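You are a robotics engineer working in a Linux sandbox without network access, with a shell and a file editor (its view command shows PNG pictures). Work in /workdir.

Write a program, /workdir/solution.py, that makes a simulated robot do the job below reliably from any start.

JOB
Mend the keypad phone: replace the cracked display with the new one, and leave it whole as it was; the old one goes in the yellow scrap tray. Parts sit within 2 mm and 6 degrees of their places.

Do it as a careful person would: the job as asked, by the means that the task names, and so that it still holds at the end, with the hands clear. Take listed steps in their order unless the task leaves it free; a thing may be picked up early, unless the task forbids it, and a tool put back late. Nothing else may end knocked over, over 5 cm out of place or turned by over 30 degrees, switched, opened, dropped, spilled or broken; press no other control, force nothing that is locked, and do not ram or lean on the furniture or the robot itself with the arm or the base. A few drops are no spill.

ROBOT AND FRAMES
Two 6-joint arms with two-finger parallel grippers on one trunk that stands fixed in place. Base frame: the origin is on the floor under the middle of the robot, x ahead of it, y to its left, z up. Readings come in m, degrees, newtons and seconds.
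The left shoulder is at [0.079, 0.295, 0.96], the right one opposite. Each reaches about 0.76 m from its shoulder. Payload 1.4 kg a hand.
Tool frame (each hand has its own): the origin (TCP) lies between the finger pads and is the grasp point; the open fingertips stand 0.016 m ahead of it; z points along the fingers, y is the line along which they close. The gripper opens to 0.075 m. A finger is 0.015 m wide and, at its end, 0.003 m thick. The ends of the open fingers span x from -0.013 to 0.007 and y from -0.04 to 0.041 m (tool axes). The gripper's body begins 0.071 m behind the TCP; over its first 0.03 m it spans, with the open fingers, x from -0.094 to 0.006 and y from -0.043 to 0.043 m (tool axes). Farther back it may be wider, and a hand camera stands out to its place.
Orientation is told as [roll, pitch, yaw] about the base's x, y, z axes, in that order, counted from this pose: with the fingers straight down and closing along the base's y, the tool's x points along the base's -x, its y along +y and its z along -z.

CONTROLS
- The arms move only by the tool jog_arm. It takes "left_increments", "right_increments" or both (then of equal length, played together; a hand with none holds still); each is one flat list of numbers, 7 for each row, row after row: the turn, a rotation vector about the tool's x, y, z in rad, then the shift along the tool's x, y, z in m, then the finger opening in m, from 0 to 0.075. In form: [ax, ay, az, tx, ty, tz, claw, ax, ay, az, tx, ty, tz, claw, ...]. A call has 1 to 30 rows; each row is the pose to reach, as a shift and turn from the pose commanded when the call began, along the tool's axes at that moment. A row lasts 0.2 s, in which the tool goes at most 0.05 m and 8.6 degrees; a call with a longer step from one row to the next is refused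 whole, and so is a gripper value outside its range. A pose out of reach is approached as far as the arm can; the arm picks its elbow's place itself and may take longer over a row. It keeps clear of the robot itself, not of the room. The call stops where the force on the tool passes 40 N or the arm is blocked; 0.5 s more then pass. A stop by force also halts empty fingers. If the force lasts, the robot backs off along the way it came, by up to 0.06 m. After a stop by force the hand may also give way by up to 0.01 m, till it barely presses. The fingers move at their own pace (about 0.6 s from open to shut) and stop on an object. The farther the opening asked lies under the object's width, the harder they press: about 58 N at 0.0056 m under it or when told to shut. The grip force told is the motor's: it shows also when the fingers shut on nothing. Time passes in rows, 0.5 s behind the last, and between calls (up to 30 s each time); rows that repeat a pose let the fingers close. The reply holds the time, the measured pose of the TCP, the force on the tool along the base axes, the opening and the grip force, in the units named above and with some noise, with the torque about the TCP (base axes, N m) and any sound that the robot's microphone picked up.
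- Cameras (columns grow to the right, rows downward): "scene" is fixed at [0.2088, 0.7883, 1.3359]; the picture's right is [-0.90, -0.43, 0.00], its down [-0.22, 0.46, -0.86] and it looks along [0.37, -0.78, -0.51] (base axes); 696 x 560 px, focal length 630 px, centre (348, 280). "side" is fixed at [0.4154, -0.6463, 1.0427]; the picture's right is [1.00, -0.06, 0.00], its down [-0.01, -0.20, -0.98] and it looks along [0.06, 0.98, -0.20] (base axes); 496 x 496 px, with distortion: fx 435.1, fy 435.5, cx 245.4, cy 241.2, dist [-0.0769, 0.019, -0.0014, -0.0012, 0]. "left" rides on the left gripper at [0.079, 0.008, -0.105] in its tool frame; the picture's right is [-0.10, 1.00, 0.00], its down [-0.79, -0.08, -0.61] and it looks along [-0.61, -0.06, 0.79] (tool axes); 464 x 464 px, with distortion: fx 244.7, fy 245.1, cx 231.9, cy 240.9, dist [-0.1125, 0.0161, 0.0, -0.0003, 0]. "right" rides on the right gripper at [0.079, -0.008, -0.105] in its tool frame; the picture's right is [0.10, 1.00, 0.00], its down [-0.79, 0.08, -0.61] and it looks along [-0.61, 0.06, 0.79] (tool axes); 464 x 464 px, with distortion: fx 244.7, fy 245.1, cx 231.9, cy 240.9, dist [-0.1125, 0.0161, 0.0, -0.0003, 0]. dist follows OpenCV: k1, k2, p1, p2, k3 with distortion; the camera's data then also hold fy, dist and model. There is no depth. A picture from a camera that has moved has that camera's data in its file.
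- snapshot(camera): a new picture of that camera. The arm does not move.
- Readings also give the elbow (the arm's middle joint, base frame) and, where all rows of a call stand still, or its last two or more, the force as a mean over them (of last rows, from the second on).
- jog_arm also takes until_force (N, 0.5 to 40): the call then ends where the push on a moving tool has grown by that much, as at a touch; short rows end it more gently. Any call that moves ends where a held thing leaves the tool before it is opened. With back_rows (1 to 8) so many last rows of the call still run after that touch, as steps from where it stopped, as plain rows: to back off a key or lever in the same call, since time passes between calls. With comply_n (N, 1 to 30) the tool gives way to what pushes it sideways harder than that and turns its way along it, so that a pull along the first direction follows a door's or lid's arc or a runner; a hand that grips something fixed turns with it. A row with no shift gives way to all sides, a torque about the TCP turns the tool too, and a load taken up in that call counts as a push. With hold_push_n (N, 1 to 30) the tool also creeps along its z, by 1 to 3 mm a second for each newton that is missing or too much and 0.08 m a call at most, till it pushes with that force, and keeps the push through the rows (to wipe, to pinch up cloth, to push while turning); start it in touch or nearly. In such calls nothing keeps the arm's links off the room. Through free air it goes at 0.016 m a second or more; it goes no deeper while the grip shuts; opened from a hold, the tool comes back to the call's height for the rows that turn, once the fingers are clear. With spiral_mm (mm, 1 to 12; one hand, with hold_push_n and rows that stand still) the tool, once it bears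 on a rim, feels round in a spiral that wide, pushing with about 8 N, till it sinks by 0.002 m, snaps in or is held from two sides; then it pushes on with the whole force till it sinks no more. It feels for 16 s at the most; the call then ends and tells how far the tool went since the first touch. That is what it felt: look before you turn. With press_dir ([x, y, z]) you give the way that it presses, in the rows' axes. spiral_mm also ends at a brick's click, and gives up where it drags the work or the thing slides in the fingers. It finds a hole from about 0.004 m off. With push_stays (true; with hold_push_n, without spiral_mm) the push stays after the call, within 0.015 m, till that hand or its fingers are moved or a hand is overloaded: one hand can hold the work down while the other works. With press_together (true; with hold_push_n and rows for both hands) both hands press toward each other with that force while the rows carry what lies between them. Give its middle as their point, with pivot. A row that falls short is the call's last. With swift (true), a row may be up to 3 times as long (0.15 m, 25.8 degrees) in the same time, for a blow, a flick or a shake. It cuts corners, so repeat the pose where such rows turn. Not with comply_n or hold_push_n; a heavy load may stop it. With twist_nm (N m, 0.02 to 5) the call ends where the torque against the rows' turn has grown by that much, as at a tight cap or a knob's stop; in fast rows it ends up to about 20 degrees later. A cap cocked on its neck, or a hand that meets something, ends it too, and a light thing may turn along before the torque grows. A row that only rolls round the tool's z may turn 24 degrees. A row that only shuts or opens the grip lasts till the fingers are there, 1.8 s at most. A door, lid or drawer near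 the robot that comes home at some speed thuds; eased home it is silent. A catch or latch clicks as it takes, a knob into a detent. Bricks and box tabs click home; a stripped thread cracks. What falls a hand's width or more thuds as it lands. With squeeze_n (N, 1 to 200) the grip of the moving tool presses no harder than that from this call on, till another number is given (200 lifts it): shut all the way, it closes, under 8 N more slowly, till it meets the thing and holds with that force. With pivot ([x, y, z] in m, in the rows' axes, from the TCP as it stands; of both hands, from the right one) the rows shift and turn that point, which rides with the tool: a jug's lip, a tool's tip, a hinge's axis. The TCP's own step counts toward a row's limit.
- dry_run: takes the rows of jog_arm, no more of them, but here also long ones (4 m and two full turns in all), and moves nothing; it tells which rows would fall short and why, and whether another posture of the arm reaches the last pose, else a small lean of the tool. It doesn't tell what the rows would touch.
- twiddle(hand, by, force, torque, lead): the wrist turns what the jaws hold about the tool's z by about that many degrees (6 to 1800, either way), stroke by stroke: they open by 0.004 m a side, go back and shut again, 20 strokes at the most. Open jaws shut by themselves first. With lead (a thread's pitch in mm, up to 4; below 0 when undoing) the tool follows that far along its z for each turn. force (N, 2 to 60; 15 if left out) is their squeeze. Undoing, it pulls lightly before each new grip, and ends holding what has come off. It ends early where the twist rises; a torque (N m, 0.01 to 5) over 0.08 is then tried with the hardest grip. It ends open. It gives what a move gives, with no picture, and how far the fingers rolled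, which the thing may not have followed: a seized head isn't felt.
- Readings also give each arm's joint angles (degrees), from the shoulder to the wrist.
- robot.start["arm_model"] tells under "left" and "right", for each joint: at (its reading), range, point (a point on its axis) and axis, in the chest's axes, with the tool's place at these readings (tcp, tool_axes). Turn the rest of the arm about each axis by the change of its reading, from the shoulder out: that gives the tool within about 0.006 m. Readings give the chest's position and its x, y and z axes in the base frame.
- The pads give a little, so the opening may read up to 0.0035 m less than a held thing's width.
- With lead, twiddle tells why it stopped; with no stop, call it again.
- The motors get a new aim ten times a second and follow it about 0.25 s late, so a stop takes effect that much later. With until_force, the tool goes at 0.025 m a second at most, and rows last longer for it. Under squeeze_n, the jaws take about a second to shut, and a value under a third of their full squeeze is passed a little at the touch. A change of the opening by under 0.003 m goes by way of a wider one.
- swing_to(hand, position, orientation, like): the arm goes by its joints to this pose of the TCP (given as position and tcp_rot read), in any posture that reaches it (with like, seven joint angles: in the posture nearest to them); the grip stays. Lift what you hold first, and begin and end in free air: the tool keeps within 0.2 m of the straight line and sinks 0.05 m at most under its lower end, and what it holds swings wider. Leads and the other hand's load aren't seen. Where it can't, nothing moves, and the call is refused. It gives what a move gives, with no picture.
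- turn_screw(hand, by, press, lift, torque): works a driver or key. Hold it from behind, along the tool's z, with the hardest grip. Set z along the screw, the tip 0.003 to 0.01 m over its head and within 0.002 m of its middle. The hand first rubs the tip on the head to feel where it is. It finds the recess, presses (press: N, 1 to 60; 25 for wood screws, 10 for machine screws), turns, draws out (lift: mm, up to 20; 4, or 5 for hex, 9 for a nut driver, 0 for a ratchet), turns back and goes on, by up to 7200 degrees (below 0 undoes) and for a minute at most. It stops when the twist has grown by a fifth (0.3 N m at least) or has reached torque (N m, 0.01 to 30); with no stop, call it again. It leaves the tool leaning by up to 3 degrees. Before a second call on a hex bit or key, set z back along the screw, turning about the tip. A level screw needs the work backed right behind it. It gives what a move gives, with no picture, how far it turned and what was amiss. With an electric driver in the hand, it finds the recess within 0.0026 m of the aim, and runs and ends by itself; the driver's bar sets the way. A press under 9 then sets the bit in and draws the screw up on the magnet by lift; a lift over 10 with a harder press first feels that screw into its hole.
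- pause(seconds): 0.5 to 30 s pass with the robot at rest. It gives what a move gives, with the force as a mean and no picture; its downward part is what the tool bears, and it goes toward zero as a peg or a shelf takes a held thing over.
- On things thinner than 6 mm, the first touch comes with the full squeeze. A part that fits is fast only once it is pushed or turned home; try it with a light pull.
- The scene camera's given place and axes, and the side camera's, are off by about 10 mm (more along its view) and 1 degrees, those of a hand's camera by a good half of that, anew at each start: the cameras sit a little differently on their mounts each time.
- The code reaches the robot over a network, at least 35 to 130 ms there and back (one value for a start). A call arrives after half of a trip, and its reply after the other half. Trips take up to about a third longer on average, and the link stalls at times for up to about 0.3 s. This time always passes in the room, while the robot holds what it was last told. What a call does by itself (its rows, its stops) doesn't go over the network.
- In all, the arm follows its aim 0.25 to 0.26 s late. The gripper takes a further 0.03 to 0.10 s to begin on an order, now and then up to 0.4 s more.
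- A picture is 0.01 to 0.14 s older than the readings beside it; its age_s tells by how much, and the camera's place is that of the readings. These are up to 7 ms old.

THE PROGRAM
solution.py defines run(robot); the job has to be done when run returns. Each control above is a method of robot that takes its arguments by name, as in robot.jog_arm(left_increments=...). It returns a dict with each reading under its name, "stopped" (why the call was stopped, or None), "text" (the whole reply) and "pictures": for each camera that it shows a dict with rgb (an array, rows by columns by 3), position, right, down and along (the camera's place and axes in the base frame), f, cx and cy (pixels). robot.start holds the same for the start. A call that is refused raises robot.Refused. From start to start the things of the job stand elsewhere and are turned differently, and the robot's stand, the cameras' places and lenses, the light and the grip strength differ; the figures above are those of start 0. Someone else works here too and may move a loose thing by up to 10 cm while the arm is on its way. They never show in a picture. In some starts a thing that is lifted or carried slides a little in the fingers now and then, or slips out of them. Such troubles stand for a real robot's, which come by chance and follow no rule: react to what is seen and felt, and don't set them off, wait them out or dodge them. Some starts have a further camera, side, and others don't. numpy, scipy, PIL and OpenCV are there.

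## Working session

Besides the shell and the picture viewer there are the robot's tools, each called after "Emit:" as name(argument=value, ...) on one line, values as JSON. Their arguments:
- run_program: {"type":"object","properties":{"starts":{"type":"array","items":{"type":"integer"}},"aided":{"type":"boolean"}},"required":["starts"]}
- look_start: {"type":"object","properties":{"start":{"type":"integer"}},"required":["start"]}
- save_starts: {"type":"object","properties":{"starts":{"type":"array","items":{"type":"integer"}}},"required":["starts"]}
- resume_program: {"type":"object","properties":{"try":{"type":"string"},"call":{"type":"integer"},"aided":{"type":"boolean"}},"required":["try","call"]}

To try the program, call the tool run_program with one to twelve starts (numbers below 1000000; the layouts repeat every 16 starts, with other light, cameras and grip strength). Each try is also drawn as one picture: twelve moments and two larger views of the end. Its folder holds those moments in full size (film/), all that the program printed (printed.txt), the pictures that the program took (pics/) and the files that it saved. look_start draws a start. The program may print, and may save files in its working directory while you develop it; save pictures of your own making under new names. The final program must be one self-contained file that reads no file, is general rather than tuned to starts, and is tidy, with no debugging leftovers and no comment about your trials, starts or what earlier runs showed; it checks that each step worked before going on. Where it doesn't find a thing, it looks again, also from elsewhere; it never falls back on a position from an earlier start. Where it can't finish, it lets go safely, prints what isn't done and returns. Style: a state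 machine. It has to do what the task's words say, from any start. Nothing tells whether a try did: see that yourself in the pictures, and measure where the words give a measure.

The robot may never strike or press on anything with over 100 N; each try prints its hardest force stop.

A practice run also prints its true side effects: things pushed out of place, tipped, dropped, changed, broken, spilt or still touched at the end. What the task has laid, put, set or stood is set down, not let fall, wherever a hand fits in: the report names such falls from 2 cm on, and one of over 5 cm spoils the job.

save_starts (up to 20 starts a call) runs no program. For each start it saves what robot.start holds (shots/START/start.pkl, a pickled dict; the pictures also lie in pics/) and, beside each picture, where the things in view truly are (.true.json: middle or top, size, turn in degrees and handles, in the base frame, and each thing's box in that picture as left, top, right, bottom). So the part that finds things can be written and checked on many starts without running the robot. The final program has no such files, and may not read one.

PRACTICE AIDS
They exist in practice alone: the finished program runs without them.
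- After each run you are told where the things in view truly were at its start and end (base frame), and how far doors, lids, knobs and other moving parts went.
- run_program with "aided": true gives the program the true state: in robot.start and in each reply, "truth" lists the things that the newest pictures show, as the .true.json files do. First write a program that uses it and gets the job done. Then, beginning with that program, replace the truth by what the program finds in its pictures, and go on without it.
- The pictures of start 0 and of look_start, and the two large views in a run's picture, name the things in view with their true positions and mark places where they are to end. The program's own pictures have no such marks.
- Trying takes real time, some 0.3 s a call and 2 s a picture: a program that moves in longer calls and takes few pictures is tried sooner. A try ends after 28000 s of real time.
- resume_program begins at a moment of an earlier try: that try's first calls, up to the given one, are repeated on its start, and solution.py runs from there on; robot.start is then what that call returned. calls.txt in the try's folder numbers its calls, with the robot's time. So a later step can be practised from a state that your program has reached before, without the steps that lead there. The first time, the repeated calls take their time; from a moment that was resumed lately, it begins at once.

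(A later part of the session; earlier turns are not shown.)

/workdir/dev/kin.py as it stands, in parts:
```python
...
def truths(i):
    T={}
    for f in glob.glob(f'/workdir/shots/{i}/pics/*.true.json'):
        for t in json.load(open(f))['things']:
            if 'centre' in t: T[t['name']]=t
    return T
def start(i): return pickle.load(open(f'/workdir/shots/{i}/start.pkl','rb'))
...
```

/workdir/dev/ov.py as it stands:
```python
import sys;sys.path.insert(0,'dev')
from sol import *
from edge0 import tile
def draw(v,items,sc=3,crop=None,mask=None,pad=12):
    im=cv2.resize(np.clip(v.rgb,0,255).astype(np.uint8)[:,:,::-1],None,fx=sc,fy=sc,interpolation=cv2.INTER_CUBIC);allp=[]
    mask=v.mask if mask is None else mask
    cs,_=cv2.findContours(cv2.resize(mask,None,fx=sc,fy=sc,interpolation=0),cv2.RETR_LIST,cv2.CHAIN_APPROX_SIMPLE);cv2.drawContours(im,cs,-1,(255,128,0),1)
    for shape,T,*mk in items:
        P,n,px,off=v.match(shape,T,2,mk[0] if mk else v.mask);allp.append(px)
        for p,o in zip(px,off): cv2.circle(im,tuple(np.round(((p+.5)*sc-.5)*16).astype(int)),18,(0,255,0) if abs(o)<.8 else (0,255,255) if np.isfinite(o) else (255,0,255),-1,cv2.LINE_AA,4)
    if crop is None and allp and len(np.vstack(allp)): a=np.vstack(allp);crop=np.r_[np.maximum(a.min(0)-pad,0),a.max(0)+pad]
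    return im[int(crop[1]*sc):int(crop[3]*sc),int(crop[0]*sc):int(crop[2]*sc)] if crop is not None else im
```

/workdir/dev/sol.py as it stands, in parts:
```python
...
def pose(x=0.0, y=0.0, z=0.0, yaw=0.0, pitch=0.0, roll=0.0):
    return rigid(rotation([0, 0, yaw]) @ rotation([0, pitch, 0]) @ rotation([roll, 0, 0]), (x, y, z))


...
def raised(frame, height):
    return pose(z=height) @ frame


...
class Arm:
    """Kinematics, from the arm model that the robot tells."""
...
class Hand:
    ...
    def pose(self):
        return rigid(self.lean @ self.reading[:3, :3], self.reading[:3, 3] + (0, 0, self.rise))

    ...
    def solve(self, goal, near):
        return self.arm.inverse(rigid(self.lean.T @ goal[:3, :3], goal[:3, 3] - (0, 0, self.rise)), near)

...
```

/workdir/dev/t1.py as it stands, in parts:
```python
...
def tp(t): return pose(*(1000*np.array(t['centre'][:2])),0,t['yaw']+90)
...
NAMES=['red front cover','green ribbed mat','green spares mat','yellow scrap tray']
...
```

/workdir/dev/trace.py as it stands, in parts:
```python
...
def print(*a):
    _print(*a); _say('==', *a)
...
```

Emit:
run_program(starts=[0,4,5,13,9,2])

```text
start 0: the program ran to its end; ended at 87 s after 50 calls; force stops 0; side effects: none; picture: runs/023_start0/film.png
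truly, at the start (base frame, m): rubber keypad middle [0.518, 0.2, 0.78], turned -90.0 degrees; new display middle [0.448, -0.02, 0.756], turned -63.0 degrees; steel display frame middle [0.54, 0.2, 0.777], turned -90.0 degrees; red front cover middle [0.54, 0.2, 0.777], turned -90.0 degrees; cracked display middle [0.566, 0.2, 0.777], turned -90.0 degrees; yellow scrap tray top [0.586, -0.029, 0.744], turned -81.0 degrees; green spares mat middle [0.448, -0.02, 0.747], turned -63.0 degrees; yellow scrap tray middle [0.586, -0.029, 0.754], turned -81.0 degrees; green ribbed mat middle [0.548, 0.462, 0.749], turned -89.0 degrees
truly, at the end (base frame, m): rubber keypad middle [0.515, 0.464, 0.759], turned -88.0 degrees; new display middle [0.448, -0.02, 0.756], turned -63.0 degrees; steel display frame middle [0.537, 0.464, 0.756], turned -88.0 degrees; red front cover middle [0.547, 0.542, 0.755], turned -89.0 degrees; cracked display middle [0.566, 0.2, 0.777], turned -90.0 degrees; yellow scrap tray top [0.586, -0.029, 0.744], turned -81.0 degrees; green ribbed mat middle [0.548, 0.462, 0.749], turned -89.0 degrees; green spares mat middle [0.448, -0.02, 0.747], turned -63.0 degrees
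survey cover
plan cover
approach cover
grasp cover
lift cover
carry cover
set_down cover
advance cover
plan display frame
approach display frame
grasp display frame
lift display frame
carry display frame
set_down display frame
carry display frame
finish display frame
Not done: the display frame is not put in its place on the ribbed mat.
Not done: the cracked display is not put in its place on the scrap tray.
Not done: the new display is not put in its place on the phone.
Not done: the display frame is not put in its place on the phone.
Not done: the cover is not put in its place on the phone.

start 4: the program ran to its end; ended at 184 s after 123 calls; force stops 0; side effects: none; picture: runs/023_start4/film.png
truly, at the start (base frame, m): rubber keypad middle [0.468, 0.05, 0.78], turned -90.0 degrees; new display middle [0.405, -0.107, 0.756], turned -91.0 degrees; steel display frame middle [0.49, 0.05, 0.777], turned -90.0 degrees; red front cover middle [0.49, 0.05, 0.777], turned -90.0 degrees; cracked display middle [0.516, 0.05, 0.777], turned -90.0 degrees; yellow scrap tray top [0.525, -0.112, 0.744], turned -90.0 degrees; green spares mat middle [0.405, -0.107, 0.747], turned -91.0 degrees; green ribbed mat middle [0.434, 0.28, 0.749], turned -115.0 degrees; yellow scrap tray middle [0.525, -0.112, 0.754], turned -90.0 degrees
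truly, at the end (base frame, m): rubber keypad middle [0.415, 0.295, 0.759], turned -115.0 degrees; new display middle [0.406, -0.104, 0.756], turned -89.0 degrees; red front cover middle [0.467, 0.354, 0.755], turned -115.0 degrees; cracked display middle [0.55, -0.119, 0.746], turned -137.0 degrees; yellow scrap tray top [0.529, -0.115, 0.744], turned -90.0 degrees; green ribbed mat middle [0.434, 0.28, 0.749], turned -115.0 degrees; green spares mat middle [0.405, -0.11, 0.747], turned -90.0 degrees; yellow scrap tray middle [0.529, -0.115, 0.754], turned -90.0 degrees
survey cover
plan cover
approach cover
grasp cover
lift cover
carry cover
set_down cover
advance cover
plan display frame
approach display frame
grasp display frame
plan display frame
approach display frame
grasp display frame
lift display frame
carry display frame
set_down display frame
advance display frame
plan cracked display
approach cracked display
grasp cracked display
lift cracked display
carry cracked display
set_down cracked display
advance cracked display
plan new display
approach new display
plan new display
approach new display
grasp new display
plan new display
approach new display
grasp new display
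plan new display
approach new display
grasp new display
plan new display
approach new display
grasp new display
plan new display
approach new display
grasp new display
plan new display
finish new display
Not done: the new display is not put in its place on the phone.
Not done: the display frame is not put in its place on the phone.
Not done: the cover is not put in its place on the phone.

start 5: the program ran to its end; ended at 110 s after 75 calls; force stops 0; side effects: none; picture: runs/023_start5/film.png
truly, at the start (base frame, m): rubber keypad middle [0.468, 0.1, 0.78], turned -90.0 degrees; new display middle [0.391, -0.059, 0.756], turned -81.0 degrees; red front cover middle [0.49, 0.1, 0.777], turned -90.0 degrees; cracked display middle [0.516, 0.1, 0.777], turned -90.0 degrees; yellow scrap tray top [0.594, -0.131, 0.744], turned -72.0 degrees; green spares mat middle [0.391, -0.059, 0.747], turned -81.0 degrees; green ribbed mat middle [0.548, 0.363, 0.749], turned -104.0 degrees; yellow scrap tray middle [0.594, -0.131, 0.754], turned -72.0 degrees
truly, at the end (base frame, m): rubber keypad middle [0.52, 0.373, 0.759], turned -104.0 degrees; new display middle [0.391, -0.059, 0.756], turned -81.0 degrees; steel display frame middle [0.541, 0.368, 0.756], turned -104.0 degrees; red front cover middle [0.568, 0.44, 0.755], turned -104.0 degrees; cracked display middle [0.516, 0.1, 0.777], turned -90.0 degrees; yellow scrap tray top [0.594, -0.131, 0.744], turned -72.0 degrees; green spares mat middle [0.391, -0.059, 0.747], turned -81.0 degrees; green ribbed mat middle [0.548, 0.363, 0.749], turned -104.0 degrees; yellow scrap tray middle [0.594, -0.131, 0.754], turned -72.0 degrees
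survey cover
plan cover
approach cover
grasp cover
plan cover
approach cover
grasp cover
plan cover
approach cover
grasp cover
lift cover
carry cover
set_down cover
advance cover
plan display frame
approach display frame
grasp display frame
lift display frame
carry display frame
set_down display frame
carry display frame
finish display frame
Not done: the display frame is not put in its place on the ribbed mat.
Not done: the cracked display is not put in its place on the scrap tray.
Not done: the new display is not put in its place on the phone.
Not done: the display frame is not put in its place on the phone.
Not done: the cover is not put in its place on the phone.

start 13: the program ran to its end; ended at 306 s after 213 calls; force stops 0; side effects: none; picture: runs/023_start13/film.png
truly, at the start (base frame, m): rubber keypad middle [0.418, 0.0, 0.78], turned -90.0 degrees; new display middle [0.363, -0.222, 0.756], turned -81.0 degrees; steel display frame middle [0.44, 0.0, 0.777], turned -90.0 degrees; red front cover middle [0.44, 0.0, 0.777], turned -90.0 degrees; cracked display middle [0.466, 0.0, 0.777], turned -90.0 degrees; yellow scrap tray top [0.55, -0.152, 0.744], turned -112.0 degrees; green spares mat middle [0.363, -0.222, 0.747], turned -81.0 degrees; green ribbed mat middle [0.451, 0.238, 0.749], turned -79.0 degrees; yellow scrap tray middle [0.55, -0.152, 0.754], turned -112.0 degrees
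truly, at the end (base frame, m): rubber keypad middle [0.418, 0.0, 0.78], turned -90.0 degrees; new display middle [0.466, 0.0, 0.777], turned -90.0 degrees; steel display frame middle [0.44, 0.0, 0.777], turned -90.0 degrees; red front cover middle [0.44, 0.0, 0.777], turned -90.0 degrees; cracked display middle [0.544, -0.154, 0.746], turned -75.0 degrees; yellow scrap tray top [0.55, -0.152, 0.744], turned -112.0 degrees; green spares mat middle [0.363, -0.222, 0.747], turned -81.0 degrees; green ribbed mat middle [0.451, 0.238, 0.749], turned -79.0 degrees; yellow scrap tray middle [0.55, -0.152, 0.754], turned -112.0 degrees
survey cover
plan cover
approach cover
grasp cover
plan cover
approach cover
grasp cover
lift cover
carry cover
set_down cover
advance cover
plan display frame
approach display frame
grasp display frame
lift display frame
carry display frame
set_down display frame
advance display frame
plan cracked display
approach cracked display
grasp cracked display
plan cracked display
approach cracked display
grasp cracked display
lift cracked display
carry cracked display
set_down cracked display
advance cracked display
plan new display
approach new display
grasp new display
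lift new display
carry new display
seat new display
push_home new display
inspect new display
plan new display
approach new display
grasp new display
plan new display
approach new display
grasp new display
plan new display
approach new display
grasp new display
plan new display
approach new display
grasp new display
lift new display
carry new display
seat new display
push_home new display
inspect new display
advance new display
plan display frame
approach display frame
grasp display frame
lift display frame
carry display frame
seat display frame
push_home display frame
inspect display frame
advance display frame
plan cover
approach cover
grasp cover
lift cover
carry cover
seat cover
push_home cover
inspect cover
advance cover
finish

start 9: the program ran to its end; ended at 470 s after 304 calls; force stops 0; side effects: none; picture: runs/023_start9/film.png
truly, at the start (base frame, m): rubber keypad middle [0.468, 0.15, 0.78], turned -90.0 degrees; new display middle [0.36, 0.006, 0.756], turned -118.0 degrees; steel display frame middle [0.49, 0.15, 0.777], turned -90.0 degrees; red front cover middle [0.49, 0.15, 0.777], turned -90.0 degrees; cracked display middle [0.516, 0.15, 0.777], turned -90.0 degrees; yellow scrap tray top [0.574, -0.079, 0.744], turned -105.0 degrees; green spares mat middle [0.36, 0.006, 0.747], turned -118.0 degrees; green ribbed mat middle [0.429, 0.339, 0.749], turned -75.0 degrees; yellow scrap tray middle [0.574, -0.079, 0.754], turned -105.0 degrees; keypad phone leaflet middle [0.735, 0.256, 0.873], turned -91.0 degrees
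truly, at the end (base frame, m): rubber keypad middle [0.468, 0.15, 0.78], turned -90.0 degrees; new display middle [0.516, 0.15, 0.777], turned -89.0 degrees; steel display frame middle [0.49, 0.15, 0.777], turned -90.0 degrees; red front cover middle [0.49, 0.15, 0.777], turned -90.0 degrees; cracked display middle [0.57, -0.082, 0.746], turned -66.0 degrees; yellow scrap tray top [0.574, -0.079, 0.744], turned -105.0 degrees; green ribbed mat middle [0.429, 0.339, 0.749], turned -75.0 degrees; green spares mat middle [0.36, 0.006, 0.747], turned -118.0 degrees; yellow scrap tray middle [0.574, -0.079, 0.754], turned -105.0 degrees
survey cover
plan cover
approach cover
grasp cover
lift cover
carry cover
set_down cover
advance cover
plan display frame
approach display frame
grasp display frame
plan display frame
approach display frame
grasp display frame
plan display frame
approach display frame
grasp display frame
plan display frame
approach display frame
grasp display frame
lift display frame
plan display frame
approach display frame
grasp display frame
search display frame
plan display frame
approach display frame
grasp display frame
lift display frame
carry display frame
set_down display frame
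advance display frame
plan cracked display
approach cracked display
grasp cracked display
lift cracked display
carry cracked display
set_down cracked display
carry cracked display
carry cracked display
set_down cracked display
plan cracked display
approach cracked display
grasp cracked display
lift cracked display
carry cracked display
set_down cracked display
advance cracked display
plan new display
approach new display
grasp new display
plan new display
approach new display
grasp new display
lift new display
carry new display
seat new display
push_home new display
inspect new display
advance new display
plan display frame
approach display frame
grasp display frame
plan display frame
approach display frame
grasp display frame
lift display frame
carry display frame
seat display frame
push_home display frame
inspect display frame
advance display frame
plan cover
approach cover
grasp cover
plan cover
approach cover
grasp cover
lift cover
carry cover
seat cover
push_home cover
inspect cover
plan cover
approach cover
grasp cover
plan cover
approach cover
grasp cover
lift cover
carry cover
seat cover
push_home cover
the cover catches on its way down
recover cover
carry cover
seat cover
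push_home cover
inspect cover
advance cover
finish

start 2: the program ran to its end; ended at 236 s after 151 calls; force stops 0; side effects: none; picture: runs/023_start2/film.png
truly, at the start (base frame, m): rubber keypad middle [0.368, 0.1, 0.78], turned -90.0 degrees; new display middle [0.263, -0.047, 0.756], turned -112.0 degrees; steel display frame middle [0.39, 0.1, 0.777], turned -90.0 degrees; red front cover middle [0.39, 0.1, 0.777], turned -90.0 degrees; cracked display middle [0.416, 0.1, 0.777], turned -90.0 degrees; yellow scrap tray top [0.44, -0.085, 0.744], turned -89.0 degrees; green spares mat middle [0.263, -0.047, 0.747], turned -112.0 degrees; yellow scrap tray middle [0.44, -0.085, 0.754], turned -89.0 degrees; green ribbed mat middle [0.352, 0.355, 0.749], turned -115.0 degrees; keypad phone leaflet middle [0.682, 0.116, 0.873], turned -87.0 degrees
truly, at the end (base frame, m): rubber keypad middle [0.368, 0.1, 0.78], turned -90.0 degrees; new display middle [0.416, 0.1, 0.777], turned -90.0 degrees; steel display frame middle [0.39, 0.1, 0.777], turned -90.0 degrees; red front cover middle [0.39, 0.1, 0.777], turned -90.0 degrees; cracked display middle [0.44, -0.087, 0.746], turned -140.0 degrees; yellow scrap tray top [0.44, -0.085, 0.744], turned -89.0 degrees; green ribbed mat middle [0.352, 0.355, 0.749], turned -115.0 degrees; green spares mat middle [0.263, -0.047, 0.747], turned -112.0 degrees; yellow scrap tray middle [0.44, -0.085, 0.754], turned -89.0 degrees
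survey cover
plan cover
approach cover
grasp cover
lift cover
carry cover
set_down cover
advance cover
plan display frame
approach display frame
grasp display frame
lift display frame
carry display frame
set_down display frame
advance display frame
plan cracked display
approach cracked display
grasp cracked display
lift cracked display
carry cracked display
set_down cracked display
advance cracked display
plan new display
approach new display
grasp new display
lift new display
carry new display
seat new display
push_home new display
inspect new display
advance new display
plan display frame
approach display frame
grasp display frame
lift display frame
carry display frame
seat display frame
push_home display frame
inspect display frame
advance display frame
plan cover
approach cover
grasp cover
lift cover
carry cover
seat cover
push_home cover
inspect cover
advance cover
finish
```

```bash
cd /workdir; cut -c1-170 runs/023_start0/say.txt | sed -e 's/grip \[.*rise/rise/' | awk '/== lift cover/{f=1} f' | head -90
```

```text
== lift cover
   !! 15 jog_arm ['heard: pop'] None
15 l lift.move t 27.1 [538.  201.2  57.4   0.1 -23.6  -3.2] err [-1.7  1.2 -4.7] lag [ -3.6   1.7 -11. ] F [-0.2, 0.1, -1.2] w 47.5 el 86
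== carry cover
16 l carry.travel t 30.9 [567.4 534.6  48.5  -0.2 -24.1  -0.7] err [-1.3  1.   0.5] lag [0.7 0.6 4.6] F [-7.9, -3.4, 0.5] w 47.5 el 54
      17 COVER reach 0 OK 120/121 d [-0.7  0.1  0.4  0.1  0.1  0. ] 0.0
      held [  0.3   0.    4.7  -0.1 -24.3   0.1]
      17 RIBBED_MAT reach 25 OK 113/138 d [-25.3  10.5   2.6   0.1  -0.8  -1.6] 0.2
18 l carry.travel t 32.2 [544.3 544.1  45.2  -0.1 -23.9  -2.6] err [-1.6 -0.1 -2.8] lag [-2.5 -2.  -6.9] F [8.3, 3.2, -0.2] w 47.5 el 64
      19 COVER reach 0 OK 121/122 d [ 0.2 -0.  -0.1 -0.  -0.1  0.1] 0.0
      held [  0.2   0.    4.8  -0.1 -24.2   0.1]
      19 RIBBED_MAT reach 25 OK 103/131 d [ 0.9 -1.4 -0.4 -0.2 -0.1 -0.2] 0.2
== set_down cover
20 l set_down.creep t 35.7 [546.3 543.7  30.7   0.3 -24.4  -2.7] err [-0.4  0.7  3.4] lag [ 1.6  1.8 10.3] F [0.2, -0.2, 0.3] w 47.5 el 66
      21 COVER reach 0 OK 121/121 d [-0.   0.   0.1  0.1  0.  -0.1] 0.0
      held [  0.2   0.    4.7  -0.1 -24.2   0.2]
      21 RIBBED_MAT reach 0 OK 103/133 d [ 0.3 -1.3 -0.7 -0.   0.2  0.2] 0.0
22 l set_down.creep t 38.8 [546.9 542.6  15.1  -0.1 -24.4  -2.3] err [0.  1.  0.9] lag [-1.   0.5  4.6] F [-5.7, -2.6, 2.7] w 47.5 el 66
23 l relax.press t 39.8 [547.8 543.2  16.    0.1 -24.7  -2.4]  lag [-1.  -0.2 -1.5] F [4.1, 2.2, 0.3] w 47.5 el 66
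24 l let_go.grip t 41.0 [546.5 542.9  16.1  -0.1 -24.4  -2.3]  lag [-2.3 -0.6 -1.5] F [-1.5, -0.7, -1.0] w 66.0 el 66
25 l let_go.move t 43.0 [543.8 541.4  43.1  -0.5 -23.8  -2.2] err [-2.7 -1.6 -4.9] lag [ -4.5  -2.4 -11.8] F [-1.7, -1.4, -1.4] w 66.0 el 64
      26 RIBBED_MAT reach 0 OK 114/146 d [ 0.3  0.4  1.  -0.  -0.   0. ] 0.0
      26 COVER reach 20 OK 142/142 d [-0.7 -0.4 -0.9  0.1  0.6  0. ] 0.1
      hand in part [ -3.4  -1.9  31.4  -0.8 -23.9   0.4] rise -1.9 lean [-1.6  0.6  0. ]
== advance cover
== plan display frame
== approach display frame
27 l travel.move t 44.9 [542.5 540.9  45.7  -0.6 -23.4  -2.1] err [-1.2 -0.5 -2.3] lag [-2.9 -1.4 -9.2] F [0.8, 0.8, -1.2] w 53.1 el 64
28 l approach.travel t 48.7 [556.2 197.8  70.9  -0.3 -16.   -3.3] err [-1.7 -1.  -0.1] lag [-0.1 -0.2  3.5] F [-7.7, 2.1, 0.1] w 53.1 el 62
      29 VICE reach 25 OK 142/143 d [-0.9  0.7 -2.5 -0.5  0.7 -0.2] 0.2
      29 FRAME reach 20 OK 178/182 d [-0.2 -0.1  0.4  0.1  0.  -0. ] 0.1
      hand in part [ 16.2  -2.9  38.4   0.2 -16.7  -0. ] rise 0.8 lean [-1.1 -0.1  0. ]
== grasp display frame
30 l grasp.creep t 52.7 [557.9 199.7  51.1  -0.1 -16.1  -3.6] err [-0.1 -0.3 -0.2] lag [-1.  -0.1  3.9] F [-3.7, 0.7, -0.2] w 53.1 el 63
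      31 VICE reach 0 OK 128/129 d [ 0.2  1.3  0.2 -0.   0.   0.1] 0.0
      31 FRAME reach 0 OK 180/182 d [-0.3  0.   0.4  0.1 -0.   0. ] 0.0
      hand in part [ 17.5  -1.8  15.5   0.  -16.1  -0.2] rise 0.6 lean [-1.1 -0.1  0. ]
32 l grasp.creep t 54.8 [558.3 200.   43.7  -0.1 -16.4  -3.5] err [ 0.1 -1.3  2.9] lag [ 2.1 -1.8  9.4] F [0.0, -0.4, 0.8] w 53.1 el 64
      33 VICE reach 0 OK 113/113 d [-0.2 -0.5 -0.   0.1 -0.  -0. ] 0.0
      33 FRAME reach 0 OK 182/182 d [ 0.  -0.   0.1 -0.  -0.2 -0. ] 0.0
      hand in part [ 18.1  -1.2   8.3  -0.2 -16.4  -0. ] rise 0.6 lean [-1.1 -0.1  0. ]
34 l grasp.nudge t 55.9 [557.3 200.2  37.1  -0.1 -15.9  -3.5]  lag [ 1.1 -1.5  6.8] F [-1.9, 0.4, 1.1] w 53.1 el 64
35 l relax.press t 57.1 [556.9 198.6  37.9  -0.1 -15.9  -3.6]  lag [-1.9 -1.3 -1.2] F [-7.7, 1.5, -0.9] w 53.1 el 64
   !! 36 jog_arm ['heard: pop'] None
36 l grasp.grip t 61.4 [558.5 200.4  39.1   0.  -16.2  -3.5]  lag [-0.3  0.5  0.1] F [2.4, -0.4, 0.9] w 39.0 el 64
      37 VICE reach 0 OK 118/118 d [-0.1 -0.6  0.5 -0.   0.  -0. ] 0.0
      37 FRAME reach 0 OK 156/156 d [-0.2  0.1  0.6  0.5 -0.1 -0. ] 0.0
      hand in part [ 18.2   0.1   3.4   0.1 -16.2   0. ] rise 0.2 lean [-1.1 -0.1  0. ]
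== lift display frame
38 l lift.move t 64.5 [555.7 201.   57.5   0.2 -15.7  -3.5] err [-2.4  0.5 -4.9] lag [ -4.1   1.  -11.5] F [-3.8, 1.9, -1.1] w 39.0 el 62
== carry display frame
39 l carry.travel t 67.8 [559.9 469.   47.9  -0.  -16.   -2.3] err [-2.   0.7 -0.1] lag [-0.   0.2  3.7] F [-7.5, -3.4, -0.3] w 39.0 el 52
      40 FRAME reach 0 OK 130/156 d [-1.5  0.2  1.2  0.3  1.7 -0.1] 0.0
      held [ 19.6  -0.    2.8  -0.2 -17.9   0.2]
      40 RIBBED_MAT reach 25 OK 68/72 d [ 1.7  0.8  3.1  0.4 -0.4  0.2] 0.2
== set_down display frame
41 l set_down.creep t 71.2 [562.7 468.4  25.6  -0.4 -17.8  -2. ] err [-2.  -0.2 -2.8] lag [-3.7 -0.7 -6.7] F [0.7, 1.0, -0.4] w 39.0 el 58
      42 FRAME reach 0 OK 153/154 d [ 1.1 -0.1 -1.8  0.2 -5.3  0.2] 0.0
      held [ 18.8  -0.    2.9  -0.4 -12.6   0. ]
      42 RIBBED_MAT reach 0 OK 60/62 d [-0.4  0.8  0.8  0.2 -0.3  0.3] 0.0
== carry display frame
== finish display frame
43 l finish.press t 74.1 [555.2 465.8  15.9  -1.2 -15.8  -1.9]  lag [12.   3.8 17. ] F [-0.7, -1.3, 3.4] w 39.0 el 59
44 l finish.press t 75.3 [554.8 466.4  12.6  -1.3 -15.7  -1.8]  lag [17.9  6.6 20.8] F [0.2, -0.5, 4.3] w 39.0 el 59
45 l finish.press t 76.1 [554.8 466.5  12.4  -1.2 -15.7  -1.8]  lag [18.4  6.2 23.8] F [3.0, 0.8, 6.7] w 39.0 el 59
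46 l relax.press t 78.5 [555.3 467.   13.7  -1.2 -15.9  -1.8]  lag [-0.9  0.  -0.8] F [-0.9, -0.4, 0.8] w 39.0 el 59
47 l let_go.grip t 79.6 [555.5 466.7  13.9  -1.2 -15.9  -1.8]  lag [-0.7 -0.3 -0.6] F [-0.4, -0.3, -0.7] w 52.9 el 59
48 l let_go.move t 81.8 [553.7 466.1  43.5  -1.4 -15.3  -1.7] err [-1.8 -0.6 -4.5] lag [ -3.5  -1.1 -11.3] F [6.4, 1.4, -1.4] w 52.9 el 56
49 l withdraw.move t 82.8 [551.8 465.3  60.   -1.6 -14.9  -1.7] err [-1.9 -0.9 -3. ] lag [-3.4 -1.3 -9.8] F [5.6, 2.3, -1.2] w 52.9 el 53
50 l withdraw.travel t 86.5 [269.5 369.4 201.3  -0.   -0.1   0.2] err [-0.5 -0.6  1.3] lag [2.7 0.3 0.2] F [1.6, 1.7, 1.8] w 52.9 el 112
== Not done: the display frame is not put in its place on the ribbed mat.
== Not done: the cracked display is not put in its place on the scrap tray.
== Not done: the new display is not put in its place on the phone.
== Not done: the display frame is not put in its place on the phone.
== Not done: the cover is not put in its place on the phone.
```

```bash
cd /workdir && cut -c1-170 runs/023_start5/say.txt | sed -e 's/grip \[.*rise/rise/' | awk '/== carry display frame/{f=1} f' | head -32;  cut -c1-170 runs/023_start4/say.txt | sed -e 's/grip \[.*rise/rise/' | awk '/== carry cracked/{f=1} f' | head -95
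```

```text
== carry display frame
64 l travel.move t 89.0 [504.5 100.3  61.7   0.1  -7.3  -3.7] err [-0.9 -0.3 -1.3] lag [-2.4  0.3 -7.7] F [0.0, 0.9, -1.8] w 38.9 el 54
65 l carry.travel t 92.2 [562.5 367.1  47.9  -0.5  -8.3 -17.8] err [-1.7  0.  -0.1] lag [ 0.3 -0.3  3.5] F [-8.8, -1.4, -0.5] w 38.9 el 43
      66 FRAME reach 0 OK 139/154 d [-0.1 -0.1  0.1  0.  -0.   0. ] 0.0
      held [18.6  0.   1.9 -0.3 -8.4 -0.2]
      66 RIBBED_MAT reach 25 OK 102/120 d [ 5.4  0.5  2.5  1.1 -0.8  0.4] 0.1
== set_down display frame
67 l set_down.creep t 95.7 [567.8 364.9  25.4  -0.4  -8.1 -17.7] err [-0.8 -0.1 -2.1] lag [1.2 0.3 4.6] F [-9.5, -0.8, -0.2] w 38.9 el 46
      68 FRAME reach 0 OK 154/154 d [-0.1 -0.   0.1 -0.1  0.  -0. ] 0.0
      held [18.6  0.   1.8 -0.2 -8.4 -0.1]
      68 RIBBED_MAT reach 0 OK 76/90 d [ 0.9 -0.8 -0.  -0.2  0.2 -0.2] 0.0
== carry display frame
== finish display frame
69 l finish.press t 98.3 [561.9 364.5  13.3  -1.   -7.1 -17.7]  lag [ 7.4  1.6 10.3] F [-1.4, -1.4, 1.5] w 38.9 el 46
70 l finish.press t 99.7 [561.7 366.   12.3  -1.   -6.9 -17.5]  lag [12.1  3.5 20.8] F [6.7, 0.8, 6.3] w 38.9 el 46
71 l relax.press t 101.7 [561.1 365.9  13.4  -0.9  -6.8 -17.6]  lag [-1.6 -0.3 -0.7] F [-5.2, -0.4, 0.3] w 38.9 el 46
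72 l let_go.grip t 102.9 [562.8 366.2  12.9  -0.8  -7.2 -17.6]  lag [ 0.1 -0.  -1.2] F [2.9, 0.2, 0.1] w 53.3 el 46
73 l let_go.move t 105.0 [562.1 365.9  47.6  -0.8  -7.  -17.6] err [-0.6 -0.5 -0.4] lag [-2.3 -0.5 -7.1] F [6.5, 0.6, -1.9] w 53.3 el 42
74 l withdraw.move t 106.0 [559.4 365.5  57.1  -1.   -6.5 -17.6] err [-2.4 -1.2 -5.9] lag [ -3.6  -0.5 -11.3] F [-4.3, -1.0, -1.3] w 53.3 el 40
75 l withdraw.travel t 109.7 [268.6 371.  202.3  -0.1  -0.2   0.1] err [-1.4  1.   2.3] lag [2.4 0.1 1.2] F [3.4, 0.9, 1.2] w 53.3 el 112
== Not done: the display frame is not put in its place on the ribbed mat.
== Not done: the cracked display is not put in its place on the scrap tray.
== Not done: the new display is not put in its place on the phone.
== Not done: the display frame is not put in its place on the phone.
== Not done: the cover is not put in its place on the phone.
== carry cracked display
72 l carry.travel t 108.3 [ 514.2 -107.9   50.2    0.3  -25.7  -41.9] err [ 3.8 -1.6  2.2] lag [ 2.7 -0.3  5.6] F [-7.7, 7.7, 1.7] w 33.3 el 43
      73 DISPLAY reach 0 OK 69/70 d [-0.5 -0.   0.8 -0.1 -0.6  0.1] 0.0
      held [  3.1   0.2   3.8   0.3 -12.3  -0.1]
      73 TRAY reach 25 OK 61/81 d [  9.4 -27.8   3.1  -0.6  -0.5   1.7] 0.1
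74 l carry.travel t 110.1 [ 519.5 -131.    42.8    0.3  -29.6  -43.3] err [-2.2 -1.8 -5.2] lag [0.3 1.  2.6] F [-4.3, 3.2, -0.1] w 33.3 el 45
      75 DISPLAY reach 0 OK 68/70 d [ 0.   0.  -0.   0.1  0.1  0. ] 0.0
      held [  3.1   0.1   3.8   0.2 -12.5  -0.1]
      75 TRAY reach 25 OK 65/84 d [  3.8 -11.3   0.8   0.5   0.9   1.5] 0.1
== set_down cracked display
76 l set_down.creep t 113.9 [ 525.7 -141.1   26.3    0.4  -36.   -43.5] err [-1.8 -0.2 -4.8] lag [ -2.6   2.1 -10. ] F [6.5, -4.9, 0.7] w 33.3 el 54
      77 DISPLAY reach 0 OK 70/70 d [ 0.3  0.  -0.3 -0.1  0.1  0. ] 0.0
      held [  2.8   0.1   4.1   0.3 -12.6  -0.1]
      77 TRAY reach 0 FAIL 14/81 d [ 0.6 -3.2  1.3  0.1  0.1  2.4] 0.0
      77 TRAY reach 45 OK 53/76 d [20.5  9.5 -0.8 -1.2  0.1 -2.2] 0.2
78 l set_down.creep t 118.2 [ 549.2 -134.3   26.3    0.4  -37.9  -41.6] err [ 4.8 -1.   8.1] lag [ 2.  -3.1 11.3] F [-3.3, 2.6, 1.5] w 33.3 el 52
79 l relax.press t 119.8 [ 550.8 -136.8   30.5    0.4  -38.5  -41.8]  lag [-0.7 -0.5 -0.4] F [-4.0, 3.0, 0.3] w 33.3 el 52
80 l let_go.grip t 120.8 [ 551.  -136.8   31.8    0.5  -38.5  -41.8]  lag [-0.4 -0.5  0.9] F [-3.0, 2.2, 0.4] w 41.9 el 52
81 l let_go.move t 122.4 [ 550.4 -136.5   50.5    0.5  -38.3  -41.8] err [-0.7 -0.2 -3.2] lag [ -1.9   1.4 -11.3] F [1.6, -1.2, -1.5] w 41.9 el 50
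      82 TRAY reach 0 OK 56/92 d [-1.3 -3.  -0.6  0.   0.1 -0.3] 0.0
      82 DISPLAY reach 20 FAIL 66/118 d [-13.8   1.2  -5.1  -2.6   5.1  -3.7] 0.1
      hand in part [  9.9   3.2  23.3   0.6 -12.3   0. ] rise -11.1 lean [6.  3.4 0.3]
      82 DISPLAY reach 30 OK 73/118 d [-13.7   1.2  -5.1  -4.3   5.8  -4. ] 0.2
      hand in part [ 20.4   1.4  30.8   4.6 -18.4   2.7] rise -11.1 lean [6.  3.4 0.3]
== advance cracked display
== plan new display
== approach new display
83 l approach.travel t 126.5 [ 430.2 -133.3   55.9    0.   -23.8    2.9] err [-0.4  0.6 -0.1] lag [1.4 0.3 4. ] F [-7.1, 7.7, -0.6] w 41.9 el 49
      84 SPARES_MAT reach 25 OK 73/76 d [ -2.5 -31.    5.6  -1.9  -0.6  -0.6] 0.1
      84 DISPLAY reach 20 OK 118/118 d [-1.5  0.  -2.1 -0.  -0.7 -0.1] 0.1
      hand in part [ 30.1  -2.7  39.9   0.8 -25.    0.4] rise -15.7 lean [6.6 1.6 0.3]
== plan new display
== approach new display
85 l approach.travel t 128.3 [ 401.7 -133.1   58.1   -0.2  -17.     2.5] err [ 2.  -0.8  2.1] lag [ 2.1 -2.1  4.8] F [0.7, -0.6, 0.8] w 41.9 el 46
      86 SPARES_MAT reach 25 OK 86/88 d [-2.4  0.4 -0.8  0.6  0.2  0.4] 0.1
      86 DISPLAY reach 20 OK 118/118 d [1.2 0.  0.2 0.3 0.9 0.1] 0.0
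      hand in part [  0.   -3.   47.   -0.7 -16.5  -0. ] rise -14.9 lean [6.4 2.2 0.3]
== grasp new display
87 l grasp.creep t 132.6 [ 400.5 -132.7   30.8   -0.4  -16.     2.7] err [-0.3 -2.5  2.6] lag [ 1.1 -4.   9.6] F [-0.1, -0.3, 0.9] w 41.9 el 50
      88 SPARES_MAT reach 0 OK 77/78 d [-0.  -0.2 -0.7  0.6  0.2 -0.1] 0.0
      88 DISPLAY reach 0 OK 118/118 d [ 0.6 -0.  -0.4 -0.1  0.3  0.1] 0.0
      hand in part [ -0.8  -2.1  19.5  -0.8 -15.9   0.2] rise -14.3 lean [6.1 2.8 0.3]
== plan new display
== approach new display
89 l travel.move t 134.1 [ 397.2 -130.4   44.2    0.   -14.9    2.5] err [-2.8  2.1 -3.8] lag [ -3.8   3.2 -10.8] F [-3.0, 6.2, -1.1] w 41.9 el 48
90 l approach.travel t 135.0 [ 400.3 -129.4   54.3    0.2  -15.3    2.6] err [-0.3  0.8 -1.7] lag [-1.9 -0.5 -3.3] F [-0.3, 2.9, -0.3] w 41.9 el 46
      91 SPARES_MAT reach 25 OK 79/81 d [-0.3  0.8  0.7 -0.1  0.   0.1] 0.1
      91 DISPLAY reach 20 OK 118/118 d [-0.2 -0.   0.1  0.  -0.4  0. ] 0.0
      hand in part [ -1.4   0.9  41.8   0.  -15.6  -0. ] rise -15.0 lean [6.1 2.7 0.3]
== grasp new display
92 l grasp.creep t 139.3 [ 400.6 -131.7   30.4    0.2  -16.     2.5] err [-0.8 -1.7  2.4] lag [ 0.5 -3.3  9.4] F [-0.3, 0.4, 1.3] w 41.9 el 49
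      93 SPARES_MAT reach 0 OK 80/80 d [ 1.4  0.  -0.9 -1.3 -0.  -0.2] 0.0
      93 DISPLAY reach 0 OK 118/118 d [-2.2  0.1  0.4 -0.1 -0.9 -0.1] 0.0
      hand in part [  0.7  -0.1  19.3   0.2 -16.6   0.1] rise -14.1 lean [6.2 1.4 0.3]
94 l grasp.creep t 142.1 [ 398.8 -131.4   16.9    0.1  -16.7    2.6] err [-1.  -0.  -0.9] lag [ 0.3 -1.7  6.1] F [0.5, -0.8, 0.9] w 41.9 el 51
      95 SPARES_MAT reach 0 OK 74/74 d [-0.3  0.3  0.2 -0.1  0.   0.1] 0.0
      95 DISPLAY reach 0 OK 116/118 d [-0.   0.  -0.1 -0.1 -0.2 -0.2] 0.0
      hand in part [ -1.6   0.1   4.8   0.1 -15.9   0.2] rise -14.3 lean [6.2 1.3 0.3]
96 l grasp.nudge t 143.3 [ 398.9 -130.4   15.4    0.1  -16.7    2.6]  lag [ 0.4 -0.8  5.4] F [-5.9, 7.0, 1.1] w 41.9 el 52
97 l relax.press t 144.8 [ 400.3 -133.9   21.1   -0.4  -17.1    2.6]  lag [ 0.3 -2.   3.4] F [4.2, -4.8, 0.2] w 41.9 el 50
98 l grasp.grip t 147.1 [ 399.4 -132.1   18.8   -0.2  -16.9    2.7]  lag [-0.6 -0.3  1.1] F [-1.7, 1.8, -0.1] w 21.6 el 51
      99 SPARES_MAT reach 0 OK 75/75 d [ 2.5  0.3  0.3 -0.1 -0.1  0.3] 0.0
      99 DISPLAY reach 0 FAIL 37/62 d [ 0.3 -1.2  0.3 -0.1 -0.1  1.4] 0.0
      hand in part [ -1.1   1.7   6.7   0.  -16.1  -0.1] rise -14.6 lean [6.3 1.3 0.3]
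100 l grasp.grip t 148.4 [ 399.2 -132.4   18.6   -0.1  -17.     2.6]  lag [-0.8 -0.6  1.2] F [-0.9, 0.3, 0.4] w 42.3 el 51
== plan new display
== approach new display
101 l travel.move t 150.0 [ 397.3 -130.4   43.4    0.4  -16.7    2.4] err [-1.8  2.1 -4.6] lag [ -2.8   3.2 -11.6] F [-3.1, 3.9, -1.8] w 42.3 el 48
102 l approach.travel t 150.8 [ 399.2 -133.    56.4   -0.1  -16.9    2.9] err [-1.3  0.5  0.4] lag [-0.7 -1.1  4.5] F [-6.0, 7.6, 0.3] w 42.3 el 45
      103 SPARES_MAT reach 25 OK 85/88 d [ 0.1 -1.8 -0.1  1.1  0.1 -0. ] 0.1
      103 DISPLAY reach 20 OK 118/118 d [ 2.6  6.6 -0.5  0.1  0.9  2. ] 0.0
      hand in part [ -1.3  -5.3  45.2  -0.2 -15.7  -1.8] rise -14.5 lean [6.1 2.4 0.3]
== grasp new display
104 l grasp.creep t 154.9 [ 396.3 -126.5   20.3    0.5  -15.7    4.4] err [-3.5  1.  -7.5] lag [-2.4 -0.9 -0.5] F [1.3, -3.5, 0.2] w 42.3 el 52
      105 SPARES_MAT reach 0 OK 74/75 d [-0.4  0.9  0.3  0.4  0.1  0.3] 0.0
      105 DISPLAY reach 0 OK 116/118 d [ 0.5  0.   0.  -0.2  0.4 -0.4] 0.0
      hand in part [ -5.4   0.8   8.7   0.6 -15.6  -0.2] rise -14.7 lean [6.  2.8 0.3]
== plan new display
== approach new display
106 l travel.move t 156.6 [ 394.1 -124.3   42.9    1.1  -14.7    4.3] err [-1.5  2.1 -5.1] lag [ -2.6   3.2 -12.1] F [0.1, -0.3, -1.9] w 42.3 el 49
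107 l approach.travel t 157.5 [ 399.3 -126.8   54.8    0.2  -15.5    4.5] err [-1.9 -0.  -1.2] lag [-4.2 -0.5 -8.2] F [-2.1, 2.2, -1.3] w 42.3 el 48
      108 SPARES_MAT reach 25 OK 80/83 d [-1.3  1.4  0.2 -0.2 -0.2 -0.1] 0.1
      108 DISPLAY reach 20 OK 118/118 d [-0.6 -0.   0.2  0.2 -0.3  0.2] 0.0
      hand in part [ -3.3  -1.2  43.    0.3 -15.8  -0.3] rise -14.9 lean [6.2 2.6 0.3]
== grasp new display
109 l grasp.creep t 161.6 [ 400.3 -123.3   21.3    0.6  -15.5    4.6] err [-1.6  2.  -6.8] lag [-0.6  0.3  0.2] F [1.9, -1.9, 0.4] w 42.3 el 53
      110 SPARES_MAT reach 0 OK 74/74 d [ 1.3  1.1 -0.7 -1.  -0.3 -0.3] 0.0
      110 DISPLAY reach 0 OK 108/108 d [-2.  -0.1  0.2  0.1 -1.   0.1] 0.0
      hand in part [ -1.4   3.5  10.2   0.7 -15.6  -0. ] rise -14.2 lean [6.5 1.6 0.3]
== plan new display
== approach new display
111 l travel.move t 163.5 [ 398.4 -120.1   41.8    1.5  -16.1    4.4] err [-1.2  3.1 -6.2] lag [ -2.4   4.2 -13.2] F [1.5, -1.2, -2.2] w 42.3 el 50
112 l approach.travel t 164.4 [ 402.2 -126.1   57.5    0.3  -16.9    4.7] err [0.6 0.3 1.5] lag [ 0.7  2.4 -5.5] F [3.4, -6.4, -0.6] w 42.3 el 48
      113 SPARES_MAT reach 25 OK 87/88 d [ 0.7 -2.2  1.3  0.9  0.2 -0.1] 0.1
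      113 DISPLAY reach 20 OK 118/118 d [ 2.   0.  -0.4 -0.1  1.   0. ] 0.0
```

```bash
cd /workdir && cat > dev/t2.py <<'EOF'
from t1 import *
import sol
class H(Hand):
    def __init__(s,st,side): s.arm=Arm(st,side);s.lean=np.eye(3);s.rise=0.;s.side=side
def need(h,P,gx,up,el):
    for tilt in range(0,41,2):
        T=P@pose(gx,0,2,0,-tilt);q=h.solve(raised(T,up),h.arm.zero);q0=h.solve(T,h.arm.zero)
        if q is not None and q0 is not None and min(q[2],q0[2])>el and min(np.abs(q-h.arm.limits).min(),np.abs(q0-h.arm.limits).min())>3:return f'{tilt:2d}'
    return ' -'
for i in range(16):
    T=truths(i);st=start(i);hs=[H(st,'left'),H(st,'right')];V,M,S,Y=[tp(T[n]) for n in NAMES]
    o=[]
    for nm,P,gx,up in[('cov',V@pose(0,0,33),0,22),('frm',V@pose(0,0,35),18,22),('dis',V@pose(26,0,35),0,22),('ribc',M@pose(0,78,10),0,30),('ribb',M@pose(0,5,14),18,30),('new',S@pose(0,0,14),0,30)]:
        o.append(nm+' '+'/'.join(need(h,P,gx,up,55) for h in hs))
    t=[]
    for h in hs:
        x,y=Y[:2,3]-h.arm.points[0,:2];t.append(need(h,pose(*Y[:2,3],8,np.degrees(np.arctan2(y,x))),-10,36,55))
    print(f'{i:2d}',V[:2,3],M[:2,3],S[:2,3],Y[:2,3],' | '.join(o),'| tray','/'.join(t))
EOF
cd dev && cd .. && PYTHONPATH=dev python3 dev/t2.py; python3 dev/fv.py 023_start4 73:TRAY 75:TRAY 77:TRAY 82:TRAY
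```

```text
Traceback (most recent call last):
  File "/workdir/dev/t2.py", line 1, in <module>
    from t1 import *
  File "/workdir/dev/t1.py", line 2, in <module>
    from sol import *
  File "/workdir/dev/sol.py", line 13, in <module>
    import cv2
ModuleNotFoundError: No module named 'cv2'
```

View /tmp/a.png

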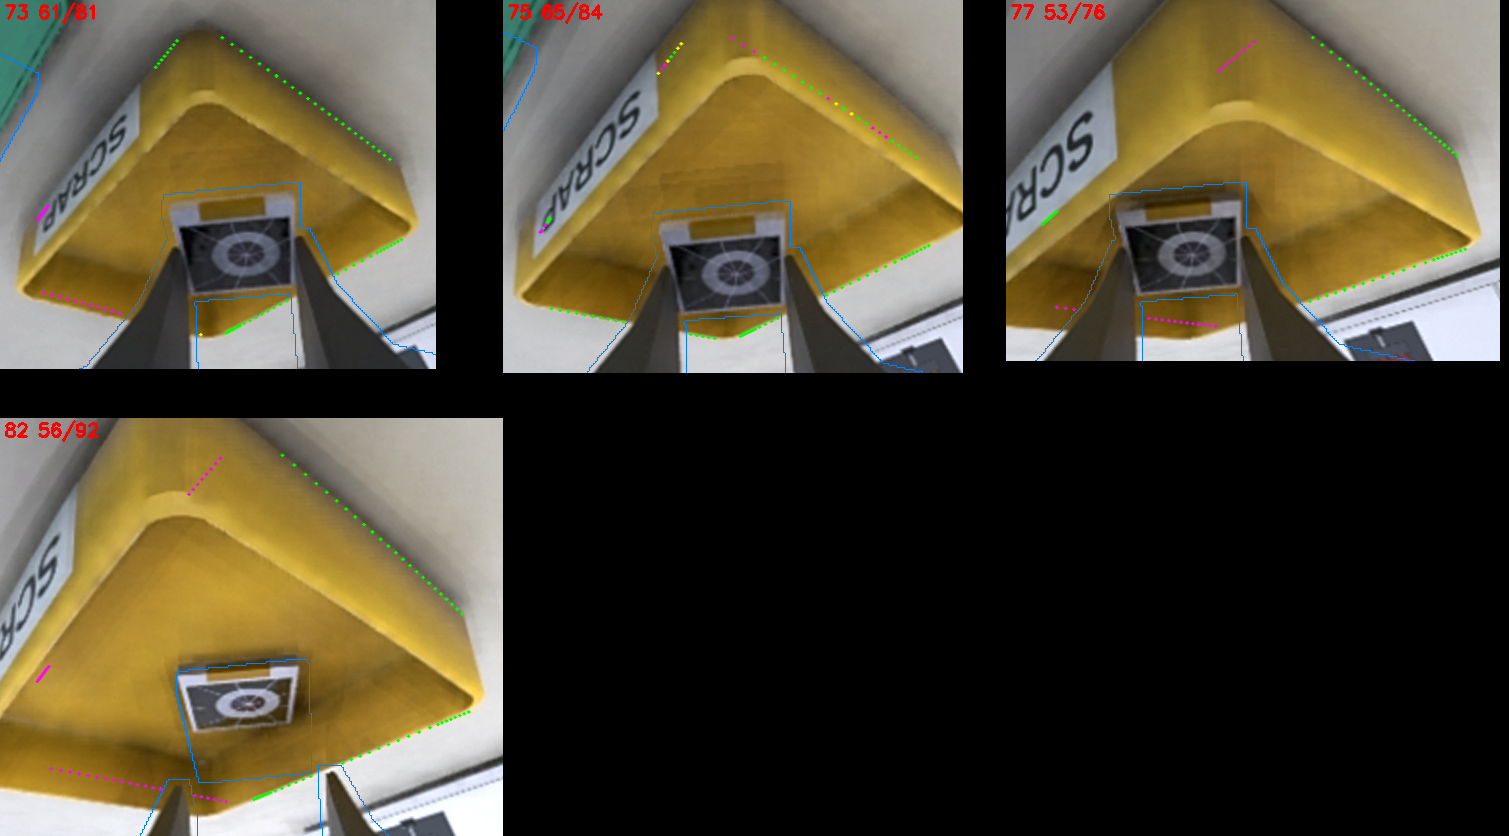

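```bash
cd /workdir && python3 dev/t2.py; for r in 023_start0 023_start4 023_start5 023_start13 023_start9 023_start2; do echo $r; awk '/^== (approach|carry)/{st=$2" "$3" "$4} /hand in part/{ if(st!=last){print "   ",st,substr($0,index($0,"rise"))}; last=st}' runs/$r/say.txt | head -14; done
```

```text
 0 [540. 200.] [548. 462.] [448. -20.] [586. -29.] cov 10/ - | frm 14/ - | dis 16/ - | ribc 22/ - | ribb 20/ - | new 14/ 6 | tray 36/30
 1 [490. 200.] [435. 454.] [380.  77.] [542.  30.] cov  0/ - | frm  2/ - | dis  4/ - | ribc  0/ - | ribb  0/ - | new  0/10 | tray 22/28
 2 [390. 100.] [352. 355.] [263. -47.] [440. -85.] cov  0/20 | frm  0/24 | dis  0/24 | ribc  0/ - | ribb  0/ - | new  0/ 0 | tray 18/ 0
 3 [440. 200.] [383. 407.] [350. -22.] [492. -28.] cov  0/ - | frm  0/ - | dis  0/ - | ribc  0/ - | ribb  0/ - | new  0/ 0 | tray 18/12
 4 [490.  50.] [434. 280.] [ 405. -107.] [ 525. -112.] cov 12/28 | frm 16/32 | dis 18/34 | ribc  0/ - | ribb  0/ - | new 24/ 0 | tray 36/10
 5 [490. 100.] [548. 363.] [391. -59.] [ 594. -131.] cov  6/40 | frm 10/ - | dis 12/ - | ribc 18/ - | ribb 14/ - | new  8/ 0 | tray  -/22
 6 [440. 200.] [408. 418.] [379.  60.] [522.  74.] cov  0/ - | frm  0/ - | dis  0/ - | ribc  0/ - | ribb  0/ - | new  0/ 8 | tray 12/30
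 7 [440. 150.] [375. 364.] [377. -47.] [521. -23.] cov  0/ - | frm  0/ - | dis  0/ - | ribc  0/ - | ribb  0/ - | new  2/ 0 | tray 24/18
 8 [390. 200.] [453. 461.] [319.  59.] [497. -21.] cov  0/ - | frm  0/ - | dis  0/ - | ribc  4/ - | ribb  0/ - | new  0/ 0 | tray 18/14
 9 [490. 150.] [429. 339.] [360.   6.] [574. -79.] cov  2/ - | frm  6/ - | dis  8/ - | ribc  0/ - | ribb  0/ - | new  0/ 0 | tray 40/22
10 [490. 150.] [467. 365.] [366. -17.] [548. -28.] cov  2/ - | frm  6/ - | dis  8/ - | ribc  0/ - | ribb  0/ - | new  0/ 0 | tray 28/22
11 [490. 150.] [475. 381.] [404. -21.] [551.  -5.] cov  2/ - | frm  6/ - | dis  8/ - | ribc  4/ - | ribb  0/ - | new  2/ 0 | tray 26/26
12 [440. 150.] [357. 392.] [302.  54.] [497. -31.] cov  0/ - | frm  0/ - | dis  0/ - | ribc  0/ - | ribb  0/ - | new  0/ 0 | tray 20/12
13 [440.   0.] [451. 238.] [ 363. -222.] [ 550. -152.] cov  8/ 8 | frm 12/12 | dis 14/14 | ribc  0/ - | ribb  0/ - | new  -/ 0 | tray  -/12
14 [490. 200.] [468. 439.] [394.  29.] [536.  33.] cov  0/ - | frm  2/ - | dis  4/ - | ribc  0/ - | ribb  0/ - | new  0/ 4 | tray 20/28
15 [390. 100.] [412. 331.] [270. -30.] [447. -47.] cov  0/20 | frm  0/24 | dis  0/26 | ribc  0/ - | ribb  0/ - | new  0/ 0 | tray 14/ 2
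023_start0
    approach cover  rise 1.0 lean [-1.4  0.1 -0. ]
    carry cover  rise -1.9 lean [-1.6  0.6  0. ]
    approach display frame rise 0.8 lean [-1.1 -0.1  0. ]
023_start4
    approach cover  rise -6.6 lean [4.5 4.1 0.2]
    carry cover  rise -9.0 lean [ 1.5  5.9 -0.1]
    approach display frame rise -9.9 lean [4.6 4.8 0.2]
    carry display frame rise -6.7 lean [ 2.1  6.1 -0. ]
    approach cracked display rise -7.2 lean [4.6 4.1 0.2]
    carry cracked display rise -11.1 lean [6.  3.4 0.3]
    approach new display rise -15.7 lean [6.6 1.6 0.3]
023_start5
    approach cover  rise -1.1 lean [0.1 0.6 0. ]
    carry cover  rise -5.0 lean [-0.2  2.6 -0. ]
    approach display frame rise -0.9 lean [0.7 0.6 0. ]
023_start13
    approach cover  rise -0.9 lean [-1.1 -1.   0. ]
    carry cover  rise 0.7 lean [-0.8 -1.2  0. ]
    approach display frame rise -0.5 lean [-1.3 -1.   0. ]
    carry display frame rise -0.2 lean [-1.7 -0.9  0. ]
    approach cracked display rise -0.4 lean [ 1.7 -0.4 -0. ]
    carry cracked display rise 0.9 lean [ 1.1 -1.   0. ]
    approach new display rise -1.2 lean [ 1.1 -1.   0. ]
    carry new display rise -1.6 lean [ 1.5 -0.5  0. ]
    approach new display rise -1.5 lean [ 1.6 -0.4 -0. ]
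    carry new display rise -1.6 lean [ 1.5 -0.5  0. ]
    approach display frame rise 0.6 lean [-1.8 -1.   0. ]
    carry display frame rise -1.3 lean [-1.1 -1.1  0. ]
    approach cover  rise 0.6 lean [-0.7 -1.2 -0. ]
    carry cover  rise -1.4 lean [-1.2 -1.1  0. ]
023_start9
    approach cover  rise 0.6 lean [-0.1  0.4 -0. ]
    carry cover  rise -1.6 lean [ 0.7 -1.1 -0. ]
    approach display frame rise 1.0 lean [-0.4 -0.9 -0. ]
    carry display frame rise -2.7 lean [-0.1 -2.1 -0. ]
    approach cracked display rise 2.7 lean [-0.9 -1.7  0. ]
    carry cracked display rise -0.4 lean [-0.8 -1.9  0. ]
    approach cracked display rise -0.9 lean [0.3 0.1 0. ]
    carry cracked display rise 0.9 lean [-0.1 -0.5  0. ]
    approach new display rise -2.8 lean [-1.4 -2.1  0. ]
    carry new display rise 0.6 lean [-0.5 -1.2 -0. ]
    approach display frame rise -2.3 lean [-0.4 -1.2 -0. ]
    carry display frame rise 0.1 lean [-0.3 -1.5 -0. ]
    approach cover  rise -2.2 lean [ 0.8 -1.3 -0. ]
    carry cover  rise 0.2 lean [-0.3 -1.5 -0. ]
023_start2
    approach cover  rise -0.5 lean [0.9 2.6 0. ]
    carry cover  rise -2.6 lean [-0.7  2.7 -0. ]
    approach display frame rise -1.0 lean [1.  2.8 0. ]
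    carry display frame rise -3.5 lean [-1.1  2.6 -0. ]
    approach cracked display rise -1.4 lean [1.1 3.1 0.1]
    carry cracked display rise -4.9 lean [2.6 1.8 0.1]
    approach new display rise -7.9 lean [2.8 1.4 0.1]
    carry new display rise -2.2 lean [1.2 2.7 0.1]
    approach display frame rise -3.4 lean [-0.9  2.6 -0. ]
    carry display frame rise -1.8 lean [1.3 2.7 0.1]
    approach cover  rise -1.7 lean [-0.6  2.4  0. ]
    carry cover  rise -2.1 lean [1.6 2.7 0.1]
```

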